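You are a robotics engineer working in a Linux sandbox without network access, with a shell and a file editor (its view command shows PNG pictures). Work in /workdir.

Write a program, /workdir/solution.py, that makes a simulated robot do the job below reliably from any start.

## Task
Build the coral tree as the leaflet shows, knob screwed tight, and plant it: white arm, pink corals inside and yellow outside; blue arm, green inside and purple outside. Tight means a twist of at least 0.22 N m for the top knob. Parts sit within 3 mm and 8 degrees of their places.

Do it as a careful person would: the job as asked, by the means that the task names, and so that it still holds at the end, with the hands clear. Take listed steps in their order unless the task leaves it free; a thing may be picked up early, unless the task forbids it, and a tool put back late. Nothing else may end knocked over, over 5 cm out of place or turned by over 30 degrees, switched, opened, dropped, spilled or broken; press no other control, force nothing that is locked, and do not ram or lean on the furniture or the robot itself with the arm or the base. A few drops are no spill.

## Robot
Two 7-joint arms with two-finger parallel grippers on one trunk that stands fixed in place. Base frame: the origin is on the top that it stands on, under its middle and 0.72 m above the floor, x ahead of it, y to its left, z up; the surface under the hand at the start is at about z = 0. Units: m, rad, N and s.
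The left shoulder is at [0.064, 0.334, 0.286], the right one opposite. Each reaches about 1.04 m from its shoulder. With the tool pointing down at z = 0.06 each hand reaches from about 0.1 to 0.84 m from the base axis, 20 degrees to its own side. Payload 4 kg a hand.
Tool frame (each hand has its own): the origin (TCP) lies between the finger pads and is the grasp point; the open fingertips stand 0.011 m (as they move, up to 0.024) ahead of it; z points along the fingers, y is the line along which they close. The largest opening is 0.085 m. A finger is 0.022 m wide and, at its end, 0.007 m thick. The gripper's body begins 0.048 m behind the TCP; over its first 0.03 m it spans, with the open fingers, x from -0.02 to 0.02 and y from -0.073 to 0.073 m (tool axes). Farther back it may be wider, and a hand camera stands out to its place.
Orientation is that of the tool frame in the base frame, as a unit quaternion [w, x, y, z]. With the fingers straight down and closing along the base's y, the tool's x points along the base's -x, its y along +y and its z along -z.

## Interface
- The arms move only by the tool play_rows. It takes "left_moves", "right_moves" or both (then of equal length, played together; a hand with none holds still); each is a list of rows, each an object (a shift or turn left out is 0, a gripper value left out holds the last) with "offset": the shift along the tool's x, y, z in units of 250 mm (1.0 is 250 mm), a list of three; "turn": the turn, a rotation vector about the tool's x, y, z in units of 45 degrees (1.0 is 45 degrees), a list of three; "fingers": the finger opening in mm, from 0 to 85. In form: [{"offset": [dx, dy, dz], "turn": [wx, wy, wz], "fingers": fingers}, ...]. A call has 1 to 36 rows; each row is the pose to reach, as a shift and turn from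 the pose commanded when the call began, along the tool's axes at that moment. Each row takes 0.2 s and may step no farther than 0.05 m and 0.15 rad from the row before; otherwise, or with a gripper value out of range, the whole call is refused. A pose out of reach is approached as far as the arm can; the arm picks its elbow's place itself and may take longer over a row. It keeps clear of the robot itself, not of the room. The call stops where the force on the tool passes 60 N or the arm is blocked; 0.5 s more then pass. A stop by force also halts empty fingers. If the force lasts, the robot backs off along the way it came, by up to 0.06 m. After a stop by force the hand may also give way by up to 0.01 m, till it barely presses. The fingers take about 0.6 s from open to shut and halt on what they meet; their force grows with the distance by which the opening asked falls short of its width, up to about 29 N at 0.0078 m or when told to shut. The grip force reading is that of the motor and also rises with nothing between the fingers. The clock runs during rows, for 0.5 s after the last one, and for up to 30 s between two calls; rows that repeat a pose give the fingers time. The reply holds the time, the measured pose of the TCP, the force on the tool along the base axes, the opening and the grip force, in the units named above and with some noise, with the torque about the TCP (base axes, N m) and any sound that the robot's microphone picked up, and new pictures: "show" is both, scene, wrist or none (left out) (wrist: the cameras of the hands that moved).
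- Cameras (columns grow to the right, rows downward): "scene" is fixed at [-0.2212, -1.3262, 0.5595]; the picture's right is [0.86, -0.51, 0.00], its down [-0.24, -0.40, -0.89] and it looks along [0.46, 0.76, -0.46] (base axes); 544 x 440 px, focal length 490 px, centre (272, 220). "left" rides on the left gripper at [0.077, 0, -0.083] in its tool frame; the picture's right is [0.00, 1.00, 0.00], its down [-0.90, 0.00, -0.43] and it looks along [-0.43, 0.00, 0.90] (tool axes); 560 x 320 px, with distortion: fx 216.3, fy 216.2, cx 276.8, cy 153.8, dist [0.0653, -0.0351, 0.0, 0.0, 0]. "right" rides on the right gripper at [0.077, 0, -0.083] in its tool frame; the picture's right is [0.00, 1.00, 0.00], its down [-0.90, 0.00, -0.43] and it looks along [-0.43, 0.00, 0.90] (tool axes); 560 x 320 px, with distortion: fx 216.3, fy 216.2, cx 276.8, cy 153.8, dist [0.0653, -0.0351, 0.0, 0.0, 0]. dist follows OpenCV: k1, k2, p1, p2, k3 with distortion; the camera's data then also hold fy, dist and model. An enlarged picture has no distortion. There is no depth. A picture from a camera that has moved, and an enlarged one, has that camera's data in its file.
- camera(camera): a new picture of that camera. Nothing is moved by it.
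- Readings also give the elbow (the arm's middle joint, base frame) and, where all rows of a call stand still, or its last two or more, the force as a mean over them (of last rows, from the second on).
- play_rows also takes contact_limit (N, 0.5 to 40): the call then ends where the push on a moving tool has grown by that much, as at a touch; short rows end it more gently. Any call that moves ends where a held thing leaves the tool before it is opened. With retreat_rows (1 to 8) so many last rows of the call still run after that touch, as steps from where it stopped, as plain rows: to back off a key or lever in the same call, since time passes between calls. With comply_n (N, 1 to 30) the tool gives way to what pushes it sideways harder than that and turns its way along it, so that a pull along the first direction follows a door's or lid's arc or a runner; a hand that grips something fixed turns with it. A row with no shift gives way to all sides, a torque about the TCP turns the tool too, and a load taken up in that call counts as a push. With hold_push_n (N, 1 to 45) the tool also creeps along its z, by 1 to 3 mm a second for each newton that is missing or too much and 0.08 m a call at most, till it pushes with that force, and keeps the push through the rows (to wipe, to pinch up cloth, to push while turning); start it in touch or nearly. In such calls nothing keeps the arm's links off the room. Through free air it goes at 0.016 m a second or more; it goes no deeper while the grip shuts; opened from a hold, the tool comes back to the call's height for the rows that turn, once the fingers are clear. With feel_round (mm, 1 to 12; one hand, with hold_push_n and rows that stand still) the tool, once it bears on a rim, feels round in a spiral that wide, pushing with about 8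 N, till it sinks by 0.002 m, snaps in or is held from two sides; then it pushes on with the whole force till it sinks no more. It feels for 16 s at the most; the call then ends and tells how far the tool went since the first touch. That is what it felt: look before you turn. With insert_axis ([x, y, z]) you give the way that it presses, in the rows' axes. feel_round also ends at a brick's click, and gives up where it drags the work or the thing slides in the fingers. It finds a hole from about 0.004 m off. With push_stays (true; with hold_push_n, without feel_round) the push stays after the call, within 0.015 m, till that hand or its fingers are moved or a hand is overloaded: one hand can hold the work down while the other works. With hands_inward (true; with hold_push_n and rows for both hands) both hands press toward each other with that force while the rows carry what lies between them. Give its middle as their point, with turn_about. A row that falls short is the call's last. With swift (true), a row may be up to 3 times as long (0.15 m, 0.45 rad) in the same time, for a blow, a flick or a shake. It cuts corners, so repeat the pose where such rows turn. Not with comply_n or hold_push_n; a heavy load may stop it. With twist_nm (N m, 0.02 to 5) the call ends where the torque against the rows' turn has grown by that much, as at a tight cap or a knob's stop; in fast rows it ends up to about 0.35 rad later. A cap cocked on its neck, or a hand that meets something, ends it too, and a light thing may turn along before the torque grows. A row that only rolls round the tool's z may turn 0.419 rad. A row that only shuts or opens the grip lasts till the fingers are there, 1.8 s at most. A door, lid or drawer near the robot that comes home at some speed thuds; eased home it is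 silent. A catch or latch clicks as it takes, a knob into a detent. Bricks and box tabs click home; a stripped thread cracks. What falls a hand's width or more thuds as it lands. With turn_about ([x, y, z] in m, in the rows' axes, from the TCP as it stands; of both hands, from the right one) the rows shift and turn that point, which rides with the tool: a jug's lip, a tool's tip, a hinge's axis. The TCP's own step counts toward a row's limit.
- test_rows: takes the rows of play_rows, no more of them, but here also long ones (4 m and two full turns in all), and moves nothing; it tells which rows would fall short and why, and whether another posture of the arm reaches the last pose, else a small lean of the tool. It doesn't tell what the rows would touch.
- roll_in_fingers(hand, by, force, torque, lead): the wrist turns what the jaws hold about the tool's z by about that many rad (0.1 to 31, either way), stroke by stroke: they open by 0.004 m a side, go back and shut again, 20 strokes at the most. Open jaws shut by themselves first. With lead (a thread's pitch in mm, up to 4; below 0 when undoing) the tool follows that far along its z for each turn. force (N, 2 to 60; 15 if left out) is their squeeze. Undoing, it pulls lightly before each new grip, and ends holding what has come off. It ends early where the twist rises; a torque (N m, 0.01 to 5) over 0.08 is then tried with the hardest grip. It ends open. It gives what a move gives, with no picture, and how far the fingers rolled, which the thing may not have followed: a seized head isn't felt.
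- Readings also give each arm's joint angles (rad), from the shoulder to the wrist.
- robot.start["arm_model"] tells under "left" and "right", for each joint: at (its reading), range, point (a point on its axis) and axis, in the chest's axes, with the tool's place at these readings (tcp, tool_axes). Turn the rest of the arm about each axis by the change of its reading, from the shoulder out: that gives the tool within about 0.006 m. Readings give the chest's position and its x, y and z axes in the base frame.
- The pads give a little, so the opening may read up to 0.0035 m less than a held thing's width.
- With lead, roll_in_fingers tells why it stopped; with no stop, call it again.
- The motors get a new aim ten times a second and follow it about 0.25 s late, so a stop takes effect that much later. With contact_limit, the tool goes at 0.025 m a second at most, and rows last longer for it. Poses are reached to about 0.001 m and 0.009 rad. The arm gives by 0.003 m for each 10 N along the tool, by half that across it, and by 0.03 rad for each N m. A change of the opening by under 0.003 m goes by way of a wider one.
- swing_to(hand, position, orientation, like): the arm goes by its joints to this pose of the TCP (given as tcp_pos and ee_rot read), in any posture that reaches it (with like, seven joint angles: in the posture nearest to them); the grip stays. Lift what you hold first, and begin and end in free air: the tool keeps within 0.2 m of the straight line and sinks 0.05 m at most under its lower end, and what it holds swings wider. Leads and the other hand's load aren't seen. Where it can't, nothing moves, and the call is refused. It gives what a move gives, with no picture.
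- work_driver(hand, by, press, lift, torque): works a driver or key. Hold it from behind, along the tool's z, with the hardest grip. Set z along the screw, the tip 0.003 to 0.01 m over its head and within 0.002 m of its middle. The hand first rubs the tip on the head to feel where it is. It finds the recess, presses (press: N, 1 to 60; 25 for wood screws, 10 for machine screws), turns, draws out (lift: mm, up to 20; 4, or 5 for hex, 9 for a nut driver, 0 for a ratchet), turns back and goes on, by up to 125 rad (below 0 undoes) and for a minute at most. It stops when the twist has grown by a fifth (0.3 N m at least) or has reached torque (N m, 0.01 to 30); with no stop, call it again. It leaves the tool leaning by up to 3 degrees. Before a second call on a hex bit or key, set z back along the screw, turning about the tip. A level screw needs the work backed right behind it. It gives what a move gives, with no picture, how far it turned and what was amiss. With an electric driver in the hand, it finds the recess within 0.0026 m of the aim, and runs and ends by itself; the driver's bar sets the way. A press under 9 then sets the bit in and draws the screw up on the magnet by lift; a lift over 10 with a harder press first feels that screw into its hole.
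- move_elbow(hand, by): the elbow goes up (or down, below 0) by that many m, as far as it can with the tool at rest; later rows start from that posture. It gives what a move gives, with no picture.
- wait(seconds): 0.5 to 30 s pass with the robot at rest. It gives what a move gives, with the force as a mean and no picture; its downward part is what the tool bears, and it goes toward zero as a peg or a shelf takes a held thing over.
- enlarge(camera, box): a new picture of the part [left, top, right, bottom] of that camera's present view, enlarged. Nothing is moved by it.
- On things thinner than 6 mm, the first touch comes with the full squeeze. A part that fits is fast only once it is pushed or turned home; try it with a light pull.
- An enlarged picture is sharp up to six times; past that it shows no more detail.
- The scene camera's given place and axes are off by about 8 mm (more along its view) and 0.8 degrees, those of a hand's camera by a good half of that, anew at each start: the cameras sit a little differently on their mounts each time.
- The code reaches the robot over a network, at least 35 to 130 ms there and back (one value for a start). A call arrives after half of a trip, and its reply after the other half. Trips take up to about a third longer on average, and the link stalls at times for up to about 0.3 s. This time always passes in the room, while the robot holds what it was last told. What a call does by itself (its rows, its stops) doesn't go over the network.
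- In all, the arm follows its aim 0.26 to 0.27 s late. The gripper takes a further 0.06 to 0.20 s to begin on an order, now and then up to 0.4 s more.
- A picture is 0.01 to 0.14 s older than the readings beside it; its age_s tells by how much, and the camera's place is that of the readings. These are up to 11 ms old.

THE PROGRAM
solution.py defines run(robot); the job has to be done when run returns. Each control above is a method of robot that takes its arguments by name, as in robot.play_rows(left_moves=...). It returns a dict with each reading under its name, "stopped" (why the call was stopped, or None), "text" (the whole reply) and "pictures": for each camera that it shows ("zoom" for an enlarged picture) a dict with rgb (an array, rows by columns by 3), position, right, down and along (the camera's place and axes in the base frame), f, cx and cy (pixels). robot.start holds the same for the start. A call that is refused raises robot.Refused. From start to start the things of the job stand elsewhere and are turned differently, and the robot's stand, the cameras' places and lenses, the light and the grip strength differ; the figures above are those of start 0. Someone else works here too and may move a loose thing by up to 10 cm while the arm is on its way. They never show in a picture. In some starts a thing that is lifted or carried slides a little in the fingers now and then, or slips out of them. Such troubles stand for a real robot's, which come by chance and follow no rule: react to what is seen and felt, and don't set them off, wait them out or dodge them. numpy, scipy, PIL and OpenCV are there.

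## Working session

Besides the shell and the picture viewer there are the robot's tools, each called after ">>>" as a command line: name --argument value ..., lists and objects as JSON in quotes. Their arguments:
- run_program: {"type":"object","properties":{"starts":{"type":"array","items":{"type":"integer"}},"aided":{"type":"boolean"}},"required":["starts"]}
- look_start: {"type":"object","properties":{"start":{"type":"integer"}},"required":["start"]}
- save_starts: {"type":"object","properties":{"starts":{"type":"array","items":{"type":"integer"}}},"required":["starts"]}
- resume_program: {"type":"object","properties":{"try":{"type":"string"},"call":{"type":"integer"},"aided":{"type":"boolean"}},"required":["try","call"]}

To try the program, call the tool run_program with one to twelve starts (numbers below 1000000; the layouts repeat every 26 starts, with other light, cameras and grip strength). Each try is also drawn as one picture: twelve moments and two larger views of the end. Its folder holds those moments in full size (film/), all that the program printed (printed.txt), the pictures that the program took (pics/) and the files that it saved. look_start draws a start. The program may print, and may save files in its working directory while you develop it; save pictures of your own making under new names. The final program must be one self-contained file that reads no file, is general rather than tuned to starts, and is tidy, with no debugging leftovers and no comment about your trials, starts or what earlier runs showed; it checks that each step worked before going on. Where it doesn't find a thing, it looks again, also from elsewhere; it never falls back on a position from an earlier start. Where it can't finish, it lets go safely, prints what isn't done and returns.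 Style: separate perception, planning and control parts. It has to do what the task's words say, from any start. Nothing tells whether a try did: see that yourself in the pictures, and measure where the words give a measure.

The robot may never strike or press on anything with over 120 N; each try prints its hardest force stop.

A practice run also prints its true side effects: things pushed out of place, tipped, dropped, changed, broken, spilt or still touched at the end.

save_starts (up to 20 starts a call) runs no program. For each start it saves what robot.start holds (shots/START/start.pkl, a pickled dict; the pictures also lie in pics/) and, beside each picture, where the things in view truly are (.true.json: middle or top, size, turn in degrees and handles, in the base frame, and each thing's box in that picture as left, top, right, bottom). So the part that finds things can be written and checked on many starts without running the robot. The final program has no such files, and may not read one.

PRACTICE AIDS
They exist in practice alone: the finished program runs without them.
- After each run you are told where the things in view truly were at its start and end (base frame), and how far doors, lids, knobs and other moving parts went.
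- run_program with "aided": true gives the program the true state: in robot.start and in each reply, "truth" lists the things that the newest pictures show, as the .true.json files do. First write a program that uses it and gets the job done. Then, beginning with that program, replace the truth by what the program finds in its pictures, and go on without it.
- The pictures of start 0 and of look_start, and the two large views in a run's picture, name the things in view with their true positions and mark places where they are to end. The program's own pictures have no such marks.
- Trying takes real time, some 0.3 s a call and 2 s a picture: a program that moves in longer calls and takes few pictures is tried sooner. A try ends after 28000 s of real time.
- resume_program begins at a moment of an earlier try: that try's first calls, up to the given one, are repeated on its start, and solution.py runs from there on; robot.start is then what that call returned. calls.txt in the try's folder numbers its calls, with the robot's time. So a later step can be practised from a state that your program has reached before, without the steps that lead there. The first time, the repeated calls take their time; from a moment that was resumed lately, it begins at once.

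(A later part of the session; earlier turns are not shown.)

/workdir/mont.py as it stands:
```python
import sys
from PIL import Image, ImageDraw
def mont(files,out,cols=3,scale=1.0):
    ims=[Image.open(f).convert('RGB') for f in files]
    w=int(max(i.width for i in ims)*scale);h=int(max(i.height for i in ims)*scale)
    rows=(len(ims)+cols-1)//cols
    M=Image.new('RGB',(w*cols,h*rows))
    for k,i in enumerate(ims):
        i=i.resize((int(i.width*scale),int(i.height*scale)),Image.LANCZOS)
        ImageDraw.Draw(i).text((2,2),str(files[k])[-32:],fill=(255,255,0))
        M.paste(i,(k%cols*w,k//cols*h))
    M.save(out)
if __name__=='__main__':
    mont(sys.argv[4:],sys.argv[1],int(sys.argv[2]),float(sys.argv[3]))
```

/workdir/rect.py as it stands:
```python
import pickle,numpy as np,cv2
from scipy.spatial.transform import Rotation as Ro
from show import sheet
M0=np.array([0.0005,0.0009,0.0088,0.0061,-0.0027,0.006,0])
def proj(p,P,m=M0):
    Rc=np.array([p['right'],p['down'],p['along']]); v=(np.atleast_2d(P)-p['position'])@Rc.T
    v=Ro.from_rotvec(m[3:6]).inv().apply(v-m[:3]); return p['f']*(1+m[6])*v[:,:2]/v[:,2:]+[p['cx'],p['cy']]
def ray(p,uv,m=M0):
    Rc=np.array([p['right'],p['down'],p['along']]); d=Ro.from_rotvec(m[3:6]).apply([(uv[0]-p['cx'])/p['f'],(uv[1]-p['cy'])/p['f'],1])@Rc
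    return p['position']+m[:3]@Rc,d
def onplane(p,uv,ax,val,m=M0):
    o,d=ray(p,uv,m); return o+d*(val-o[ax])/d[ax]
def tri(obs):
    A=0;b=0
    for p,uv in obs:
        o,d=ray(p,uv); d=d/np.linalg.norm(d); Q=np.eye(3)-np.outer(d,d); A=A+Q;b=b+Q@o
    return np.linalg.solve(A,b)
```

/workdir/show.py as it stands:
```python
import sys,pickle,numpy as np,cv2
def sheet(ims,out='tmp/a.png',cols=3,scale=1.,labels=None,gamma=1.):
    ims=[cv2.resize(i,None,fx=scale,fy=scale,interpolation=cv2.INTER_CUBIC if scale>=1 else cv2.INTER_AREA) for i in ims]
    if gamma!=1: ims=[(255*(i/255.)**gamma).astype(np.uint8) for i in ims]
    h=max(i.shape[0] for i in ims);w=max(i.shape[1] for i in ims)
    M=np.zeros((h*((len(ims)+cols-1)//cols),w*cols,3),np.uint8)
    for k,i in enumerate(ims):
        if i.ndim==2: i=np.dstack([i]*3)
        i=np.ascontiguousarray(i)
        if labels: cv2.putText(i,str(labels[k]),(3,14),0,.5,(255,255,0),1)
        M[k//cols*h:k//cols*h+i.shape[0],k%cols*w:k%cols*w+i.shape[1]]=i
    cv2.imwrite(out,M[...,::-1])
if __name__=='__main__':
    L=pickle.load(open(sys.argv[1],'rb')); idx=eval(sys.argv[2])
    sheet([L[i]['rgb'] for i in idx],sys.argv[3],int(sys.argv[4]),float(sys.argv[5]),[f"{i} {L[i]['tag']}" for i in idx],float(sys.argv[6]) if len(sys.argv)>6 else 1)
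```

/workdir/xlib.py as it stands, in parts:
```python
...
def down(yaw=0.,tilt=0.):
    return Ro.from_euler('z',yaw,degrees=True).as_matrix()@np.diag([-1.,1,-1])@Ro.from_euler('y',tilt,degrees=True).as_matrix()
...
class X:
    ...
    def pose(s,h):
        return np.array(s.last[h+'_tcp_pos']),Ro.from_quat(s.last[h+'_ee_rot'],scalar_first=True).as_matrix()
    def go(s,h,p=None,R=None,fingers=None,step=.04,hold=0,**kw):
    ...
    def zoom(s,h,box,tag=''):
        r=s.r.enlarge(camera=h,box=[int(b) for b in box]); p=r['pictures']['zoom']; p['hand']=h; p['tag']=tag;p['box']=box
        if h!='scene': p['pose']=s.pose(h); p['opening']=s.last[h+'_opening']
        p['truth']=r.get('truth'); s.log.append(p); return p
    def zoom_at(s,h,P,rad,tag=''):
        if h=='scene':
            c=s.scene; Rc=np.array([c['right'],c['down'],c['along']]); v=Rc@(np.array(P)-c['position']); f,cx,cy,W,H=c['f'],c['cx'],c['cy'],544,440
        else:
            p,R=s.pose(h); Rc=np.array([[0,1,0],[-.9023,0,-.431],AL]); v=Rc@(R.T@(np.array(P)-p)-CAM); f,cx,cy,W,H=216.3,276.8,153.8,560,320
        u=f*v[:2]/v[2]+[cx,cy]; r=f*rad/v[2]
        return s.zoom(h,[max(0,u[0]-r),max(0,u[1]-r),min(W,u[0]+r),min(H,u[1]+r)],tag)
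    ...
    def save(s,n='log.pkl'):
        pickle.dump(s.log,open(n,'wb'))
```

View /workdir/tmp/a.png

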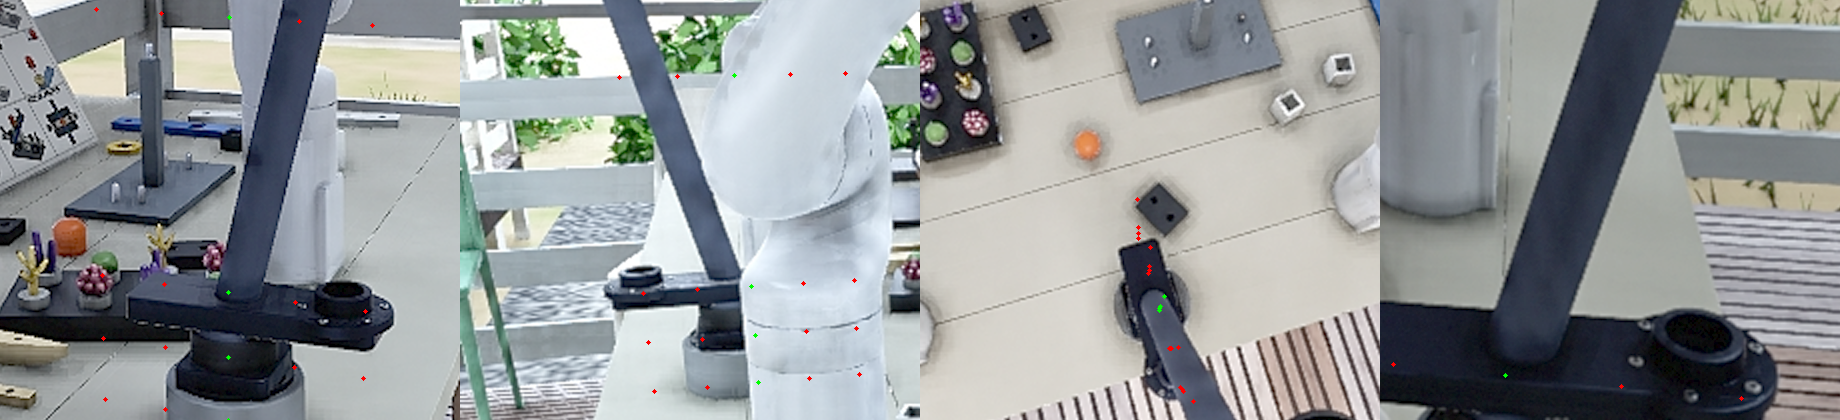

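```bash
cd /workdir; cat xlib.py > solution.py; cat >> solution.py <<'E'
def run(robot):
    import io,contextlib,sys
    out=sys.stdout
    with contextlib.redirect_stdout(open('moves.txt','w')): run2(robot,lambda *a: print(*a,file=out))
def run2(robot,say):
    x=X(robot); h='right'; x.scene=robot.start['pictures']['scene']
    def swing(p,R,q7):
        w=np.array(p)-R[:,2]*.31; az=np.arctan2(w[1]+.33,w[0]-.06)
        x.last=robot.swing_to(hand=h,position=list(p),orientation=list(Ro.from_matrix(R).as_quat(scalar_first=True)),like=[az,.2,0,1.6,0,1.3,q7])
    def exact(p,R,**k): x.go(h,p,R,**k); x.go(h,p,R,hold=2,**k)
    def extra(r): return [l for l in r['text'].split('\n') if not l.startswith(('left_','right_','chest'))]
    up=np.array([0,0,1.]); B=np.array([.289,-.5203,0])
    x.go('left',[.46,.25,.36],down())
    x.go(h,[.36,-.58,.33])
    R=down(150); c=np.array([.36,-.40,.25]); swing(c,R,0)
    for d,n,hold,kw in [((0,0,0),1,3,{}),((0,0,-.1),3,0,{}),((0,0,0),1,3,{}),((0,0,-.01),1,0,{}),((0,0,-.01),1,5,{}),((0,0,-.01),8,0,{}),((0,0,-.01),8,0,{}),((0,0,-.005),2,0,{'contact_limit':3}),((0,0,-.005),2,0,{'contact_limit':3})]+[((.0005,0,0),1,0,{})]*5+[((0,-.0005,0),1,0,{})]*4+[((0,0,-.001),1,0,{})]*5:
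        d=np.array(d); c=c+d
        x.last=robot.play_rows(right_moves=[{'offset':list(R.T@d*min(k,n)/n/.25)} for k in range(1,n+hold+1)],**kw)
        p,R1=x.pose(h); say(d*1e3,n,hold,((p-c)*1e3).round(1),(Ro.from_matrix(R1@R.T).as_rotvec()*1e3).round())
    x.go(h,[.36,-.40,.25])
    K=np.array([.2385,-.3135,0]); R=down(180,-25); P=K+up*.012-R[:,2]*.012
    swing(P+up*.15,R,0); x.go(h,P+up*.04,R,fingers=56); exact(P,R); x.zoom(h,[190,130,370,260],'knob'); x.go(h,fingers=0,hold=3); say(x.last['right_opening'])
    x.go(h,P+up*.03,R); x.zoom_at('scene',P+up*.02,.05)
    x.go(h,P+[.08,0,.03],R); x.go(h,P+[.08,0,-.002],R,contact_limit=3,step=.005); x.go(h,fingers=56,hold=2); x.go(h,P+[.08,0,.08],R)
    K=K+[.08,0,0]; R=down(180); P=K+up*.027
    x.go(h,P+up*.06,R); exact(P,R); x.zoom(h,[190,130,370,260],'knob'); x.go(h,fingers=0,hold=3); x.zoom(h,[190,130,370,260],'knob'); say(x.last['right_opening'])
    x.go(h,P+up*.23,R); R=down(140); swing(B+up*.25,R,0); exact(B+up*.22,R); x.zoom_at('scene',B+up*.19,.05)
    r=x.go(h,B+up*.19,R,contact_limit=3,step=.002); say(extra(r),x.pose(h)[0],r['right_force']); x.zoom_at('scene',B+up*.19,.05)
    r=x.last=robot.play_rows(right_moves=[{}]*4,hold_push_n=5); say(extra(r),x.pose(h)[0],r['right_force']); x.zoom_at('scene',B+up*.19,.05)
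    for by in (6,31,31,31):
        t0=time.time(); r=x.last=robot.roll_in_fingers(hand=h,by=by,lead=1.5,torque=.35); say(extra(r),x.pose(h)[0],r['right_force'],r['right_torque'],r['right_opening'],r['stopped'],r['right_joint angles'][6],time.time()-t0); x.zoom_at('scene',B+up*.19,.05)
    for p in x.log: p.pop('truth')
    x.save()
E
python3 - <<'E'
from rect import *
L=pickle.load(open('runs/005_start0/log.pkl','rb'))
print(onplane(L[73],(247,240),2,.024),onplane(L[71],(260,245),2,.024))
E
```

```text
[ 0.23298853 -0.30210344  0.024     ] [ 0.23164029 -0.30156281  0.024     ]
```

```bash
cd /workdir; sed -i 's/K=np.array(\[.2385,-.3135,0\])/K=np.array([.2328,-.302,0])/' solution.py
```

```text
(no output)
```

>>> run_program --starts '[0]' --aided true

```text
start 0: the program ran to its end; ended at 282 s after 62 calls; force stops 0; side effects: none; picture: runs/009_start0/film.png
truly, at the start (base frame, m): ballast weight middle [0.162, -0.366, 0.008], turned -104.0 degrees; ballast weight middle [0.395, -0.311, 0.008], turned -84.0 degrees; long collar middle [0.105, -0.747, 0.025], turned -65.0 degrees; white arm middle [0.248, -0.917, 0.006], turned -6.0 degrees; long collar middle [0.161, -0.674, 0.025], turned -97.0 degrees; blue arm middle [0.273, -0.825, 0.006], turned 1.0 degrees; short collar middle [0.298, -0.75, 0.013], turned -85.0 degrees; number tag middle [0.337, -0.678, 0.004], turned -88.0 degrees; pink coral middle [0.186, -0.188, 0.033], turned -103.0 degrees; pink coral middle [0.304, -0.158, 0.033], turned -53.0 degrees; yellow coral middle [0.356, -0.171, 0.041], turned -103.0 degrees; yellow coral middle [0.238, -0.2, 0.041], turned -53.0 degrees; green coral middle [0.199, -0.133, 0.029], turned -103.0 degrees; green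 coral middle [0.291, -0.213, 0.029], turned -53.0 degrees; purple coral middle [0.251, -0.146, 0.037], turned -103.0 degrees; purple coral middle [0.343, -0.225, 0.037], turned -53.0 degrees
truly, at the end (base frame, m): ballast weight middle [0.162, -0.366, 0.008], turned -104.0 degrees; ballast weight middle [0.395, -0.311, 0.008], turned -84.0 degrees; long collar middle [0.105, -0.747, 0.025], turned -65.0 degrees; white arm middle [0.248, -0.917, 0.006], turned -6.0 degrees; long collar middle [0.161, -0.674, 0.025], turned -97.0 degrees; blue arm middle [0.273, -0.825, 0.006], turned 1.0 degrees; short collar middle [0.298, -0.75, 0.013], turned -85.0 degrees; number tag middle [0.337, -0.678, 0.004], turned -88.0 degrees; pink coral middle [0.186, -0.188, 0.033], turned -103.0 degrees; pink coral middle [0.304, -0.158, 0.033], turned -53.0 degrees; yellow coral middle [0.356, -0.171, 0.041], turned -103.0 degrees; yellow coral middle [0.238, -0.2, 0.041], turned -53.0 degrees; green coral middle [0.199, -0.133, 0.029], turned -103.0 degrees; green coral middle [0.291, -0.213, 0.029], turned -53.0 degrees; purple coral middle [0.251, -0.146, 0.037], turned -103.0 degrees; purple coral middle [0.344, -0.225, 0.037], turned -53.0 degrees
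[0. 0. 0.] 1 3 [ 0.  -0.1  0.5] [-1.  4.  2.]
[   0.    0. -100.] 3 0 [-0.4 -0.4 -2.3] [-0.  6.  2.]
[0. 0. 0.] 1 3 [-0.3 -0.5 -1.8] [-1.  4.  2.]
[  0.   0. -10.] 1 0 [-0.5 -0.5 -1.7] [-1.  4.  2.]
[  0.   0. -10.] 1 5 [-0.8 -0.3 -0.6] [-1.  4.  2.]
[  0.   0. -10.] 8 0 [-0.1 -0.6 -0.2] [-1.  4.  2.]
[  0.   0. -10.] 8 0 [-1.1  0.6 -0.5] [-1.  4.  2.]
[ 0.  0. -5.] 2 0 [-0.6  0.5  0.3] [-1.  4.  2.]
[ 0.  0. -5.] 2 0 [0.3 0.6 0.2] [-1.  4.  2.]
[0.5 0.  0. ] 1 0 [-0.1  0.5  0.3] [-1.  4.  2.]
[0.5 0.  0. ] 1 0 [-0.6  0.5  0.4] [-1.  4.  2.]
[0.5 0.  0. ] 1 0 [-0.2  0.2  0.3] [-1.  4.  2.]
[0.5 0.  0. ] 1 0 [-0.8  0.3  0.3] [-1.  4.  2.]
[0.5 0.  0. ] 1 0 [-0.3 -0.2 -0.7] [-1.  4.  2.]
[ 0.  -0.5  0. ] 1 0 [-0.3  0.3 -0.7] [-1.  4.  2.]
[ 0.  -0.5  0. ] 1 0 [-0.8 -0.2 -0.7] [-1.  4.  2.]
[ 0.  -0.5  0. ] 1 0 [-0.7  0.3 -0.6] [-1.  4.  2.]
[ 0.  -0.5  0. ] 1 0 [-0.5 -0.7  0.2] [-1.  4.  2.]
[ 0.  0. -1.] 1 0 [-0.5 -0.5  0.2] [-1.  4.  2.]
[ 0.  0. -1.] 1 0 [-0.3 -0.6  0.1] [-1.  4.  2.]
[ 0.  0. -1.] 1 0 [-0.1  0.2 -0.1] [-1.  4.  2.]
[ 0.  0. -1.] 1 0 [ 0.8 -0.3  0.1] [-1.  4.  2.]
[ 0.  0. -1.] 1 0 [ 0.2  0.3 -0.2] [-1.  2.  2.]
0.0363
0.0362
['t: 62.1', "right joints allow a turn about the tool's z of: [2.967, -3.142]", "stopped in row 7 (right hand): the force on the tool changed by as much as was asked; the commanded pose now lies on the row's line, as far along as the tool got"] [ 0.2883 -0.5201  0.2112] [-0.3, -0.4, 1.3]
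['t: 63.5', "right joints allow a turn about the tool's z of: [2.967, -3.142]"] [ 0.2885 -0.5202  0.2112] [-0.5, 0.6, 5.0]
['t: 96.1', 'fingers rolled: 6.004', 'strokes: 4'] [ 0.2892 -0.5208  0.2107] [-0.5, -0.9, 0.5] [0.01, 0.02, -0.03] 0.0533 None 0.29 37.17392015457153
['t: 160.8', 'fingers rolled: 15.533', 'strokes: 6'] [ 0.29   -0.5201  0.2069] [0.0, 0.1, 0.2] [-0.01, 0.0, 0.03] 0.0539 None -2.599 62.45187830924988
['t: 222.4', 'fingers rolled: 12.741', 'strokes: 5'] [ 0.2911 -0.5192  0.2039] [-0.7, 0.1, -0.6] [0.01, -0.03, 0.0] 0.0537 None -2.747 54.96271777153015
['t: 281.6', 'fingers rolled: 9.425', 'strokes: 5'] [ 0.2912 -0.5193  0.2036] [0.0, -0.7, -0.2] [0.01, 0.0, 0.0] 0.0537 None -2.751 46.77318477630615
```

```bash
cd /workdir; head -23 runs/009_start0/printed.txt;  python3 show.py runs/009_start0/log.pkl "[0,3,4,5,7,8,9,10]" tmp/a.png 4 .8 .8
```

```text
[0. 0. 0.] 1 3 [ 0.  -0.1  0.5] [-1.  4.  2.]
[   0.    0. -100.] 3 0 [-0.4 -0.4 -2.3] [-0.  6.  2.]
[0. 0. 0.] 1 3 [-0.3 -0.5 -1.8] [-1.  4.  2.]
[  0.   0. -10.] 1 0 [-0.5 -0.5 -1.7] [-1.  4.  2.]
[  0.   0. -10.] 1 5 [-0.8 -0.3 -0.6] [-1.  4.  2.]
[  0.   0. -10.] 8 0 [-0.1 -0.6 -0.2] [-1.  4.  2.]
[  0.   0. -10.] 8 0 [-1.1  0.6 -0.5] [-1.  4.  2.]
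[ 0.  0. -5.] 2 0 [-0.6  0.5  0.3] [-1.  4.  2.]
[ 0.  0. -5.] 2 0 [0.3 0.6 0.2] [-1.  4.  2.]
[0.5 0.  0. ] 1 0 [-0.1  0.5  0.3] [-1.  4.  2.]
[0.5 0.  0. ] 1 0 [-0.6  0.5  0.4] [-1.  4.  2.]
[0.5 0.  0. ] 1 0 [-0.2  0.2  0.3] [-1.  4.  2.]
[0.5 0.  0. ] 1 0 [-0.8  0.3  0.3] [-1.  4.  2.]
[0.5 0.  0. ] 1 0 [-0.3 -0.2 -0.7] [-1.  4.  2.]
[ 0.  -0.5  0. ] 1 0 [-0.3  0.3 -0.7] [-1.  4.  2.]
[ 0.  -0.5  0. ] 1 0 [-0.8 -0.2 -0.7] [-1.  4.  2.]
[ 0.  -0.5  0. ] 1 0 [-0.7  0.3 -0.6] [-1.  4.  2.]
[ 0.  -0.5  0. ] 1 0 [-0.5 -0.7  0.2] [-1.  4.  2.]
[ 0.  0. -1.] 1 0 [-0.5 -0.5  0.2] [-1.  4.  2.]
[ 0.  0. -1.] 1 0 [-0.3 -0.6  0.1] [-1.  4.  2.]
[ 0.  0. -1.] 1 0 [-0.1  0.2 -0.1] [-1.  4.  2.]
[ 0.  0. -1.] 1 0 [ 0.8 -0.3  0.1] [-1.  4.  2.]
[ 0.  0. -1.] 1 0 [ 0.2  0.3 -0.2] [-1.  2.  2.]
```

View /workdir/tmp/a.png

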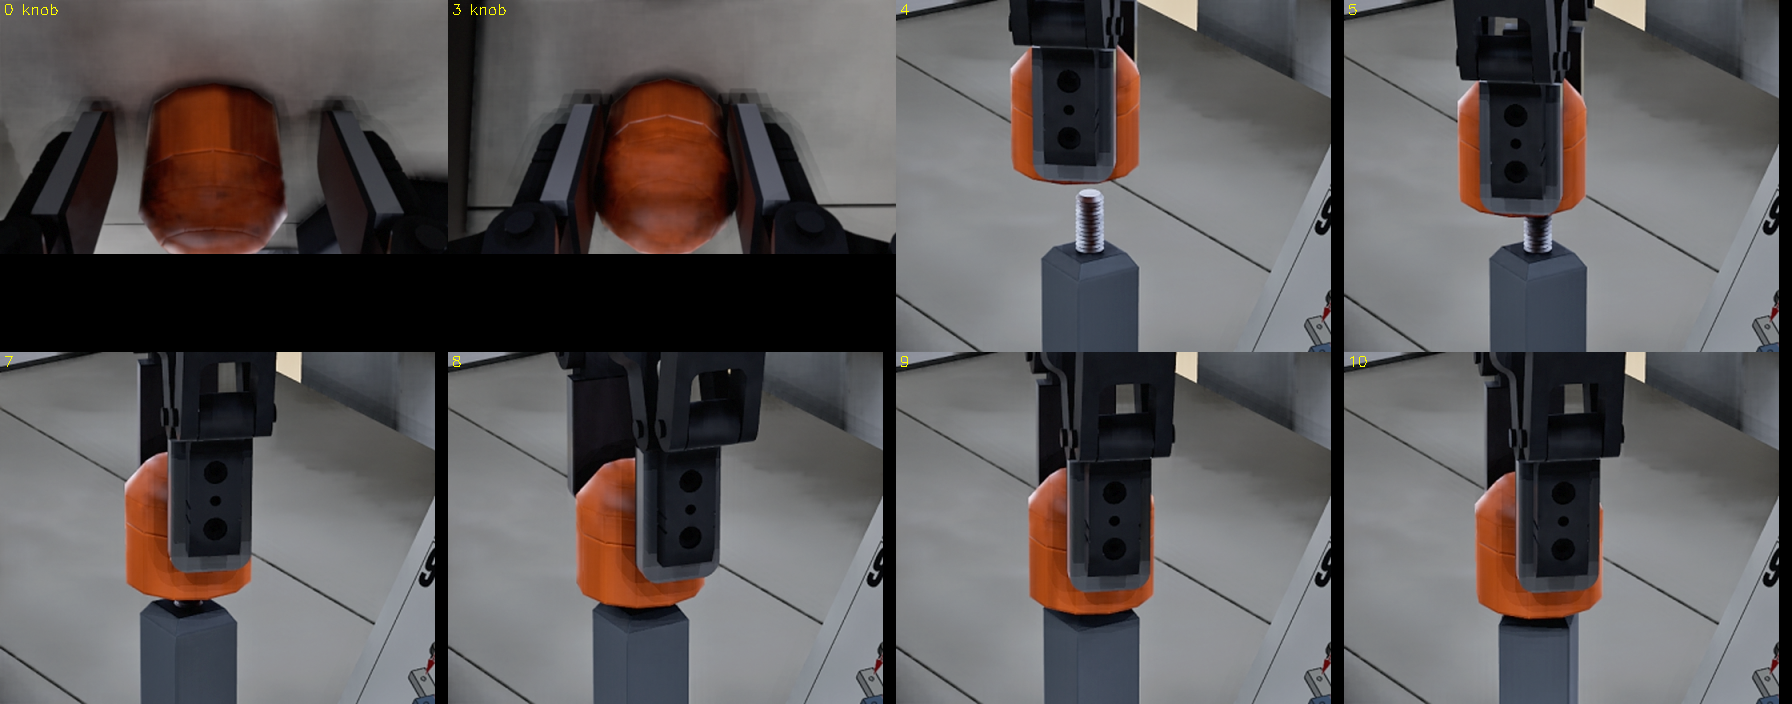

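```bash
cd /workdir; python3 mont.py tmp/a.png 3 .9 $(ls runs/009_start0/film/*.png | tail -3)
```

```text
(no output)
```

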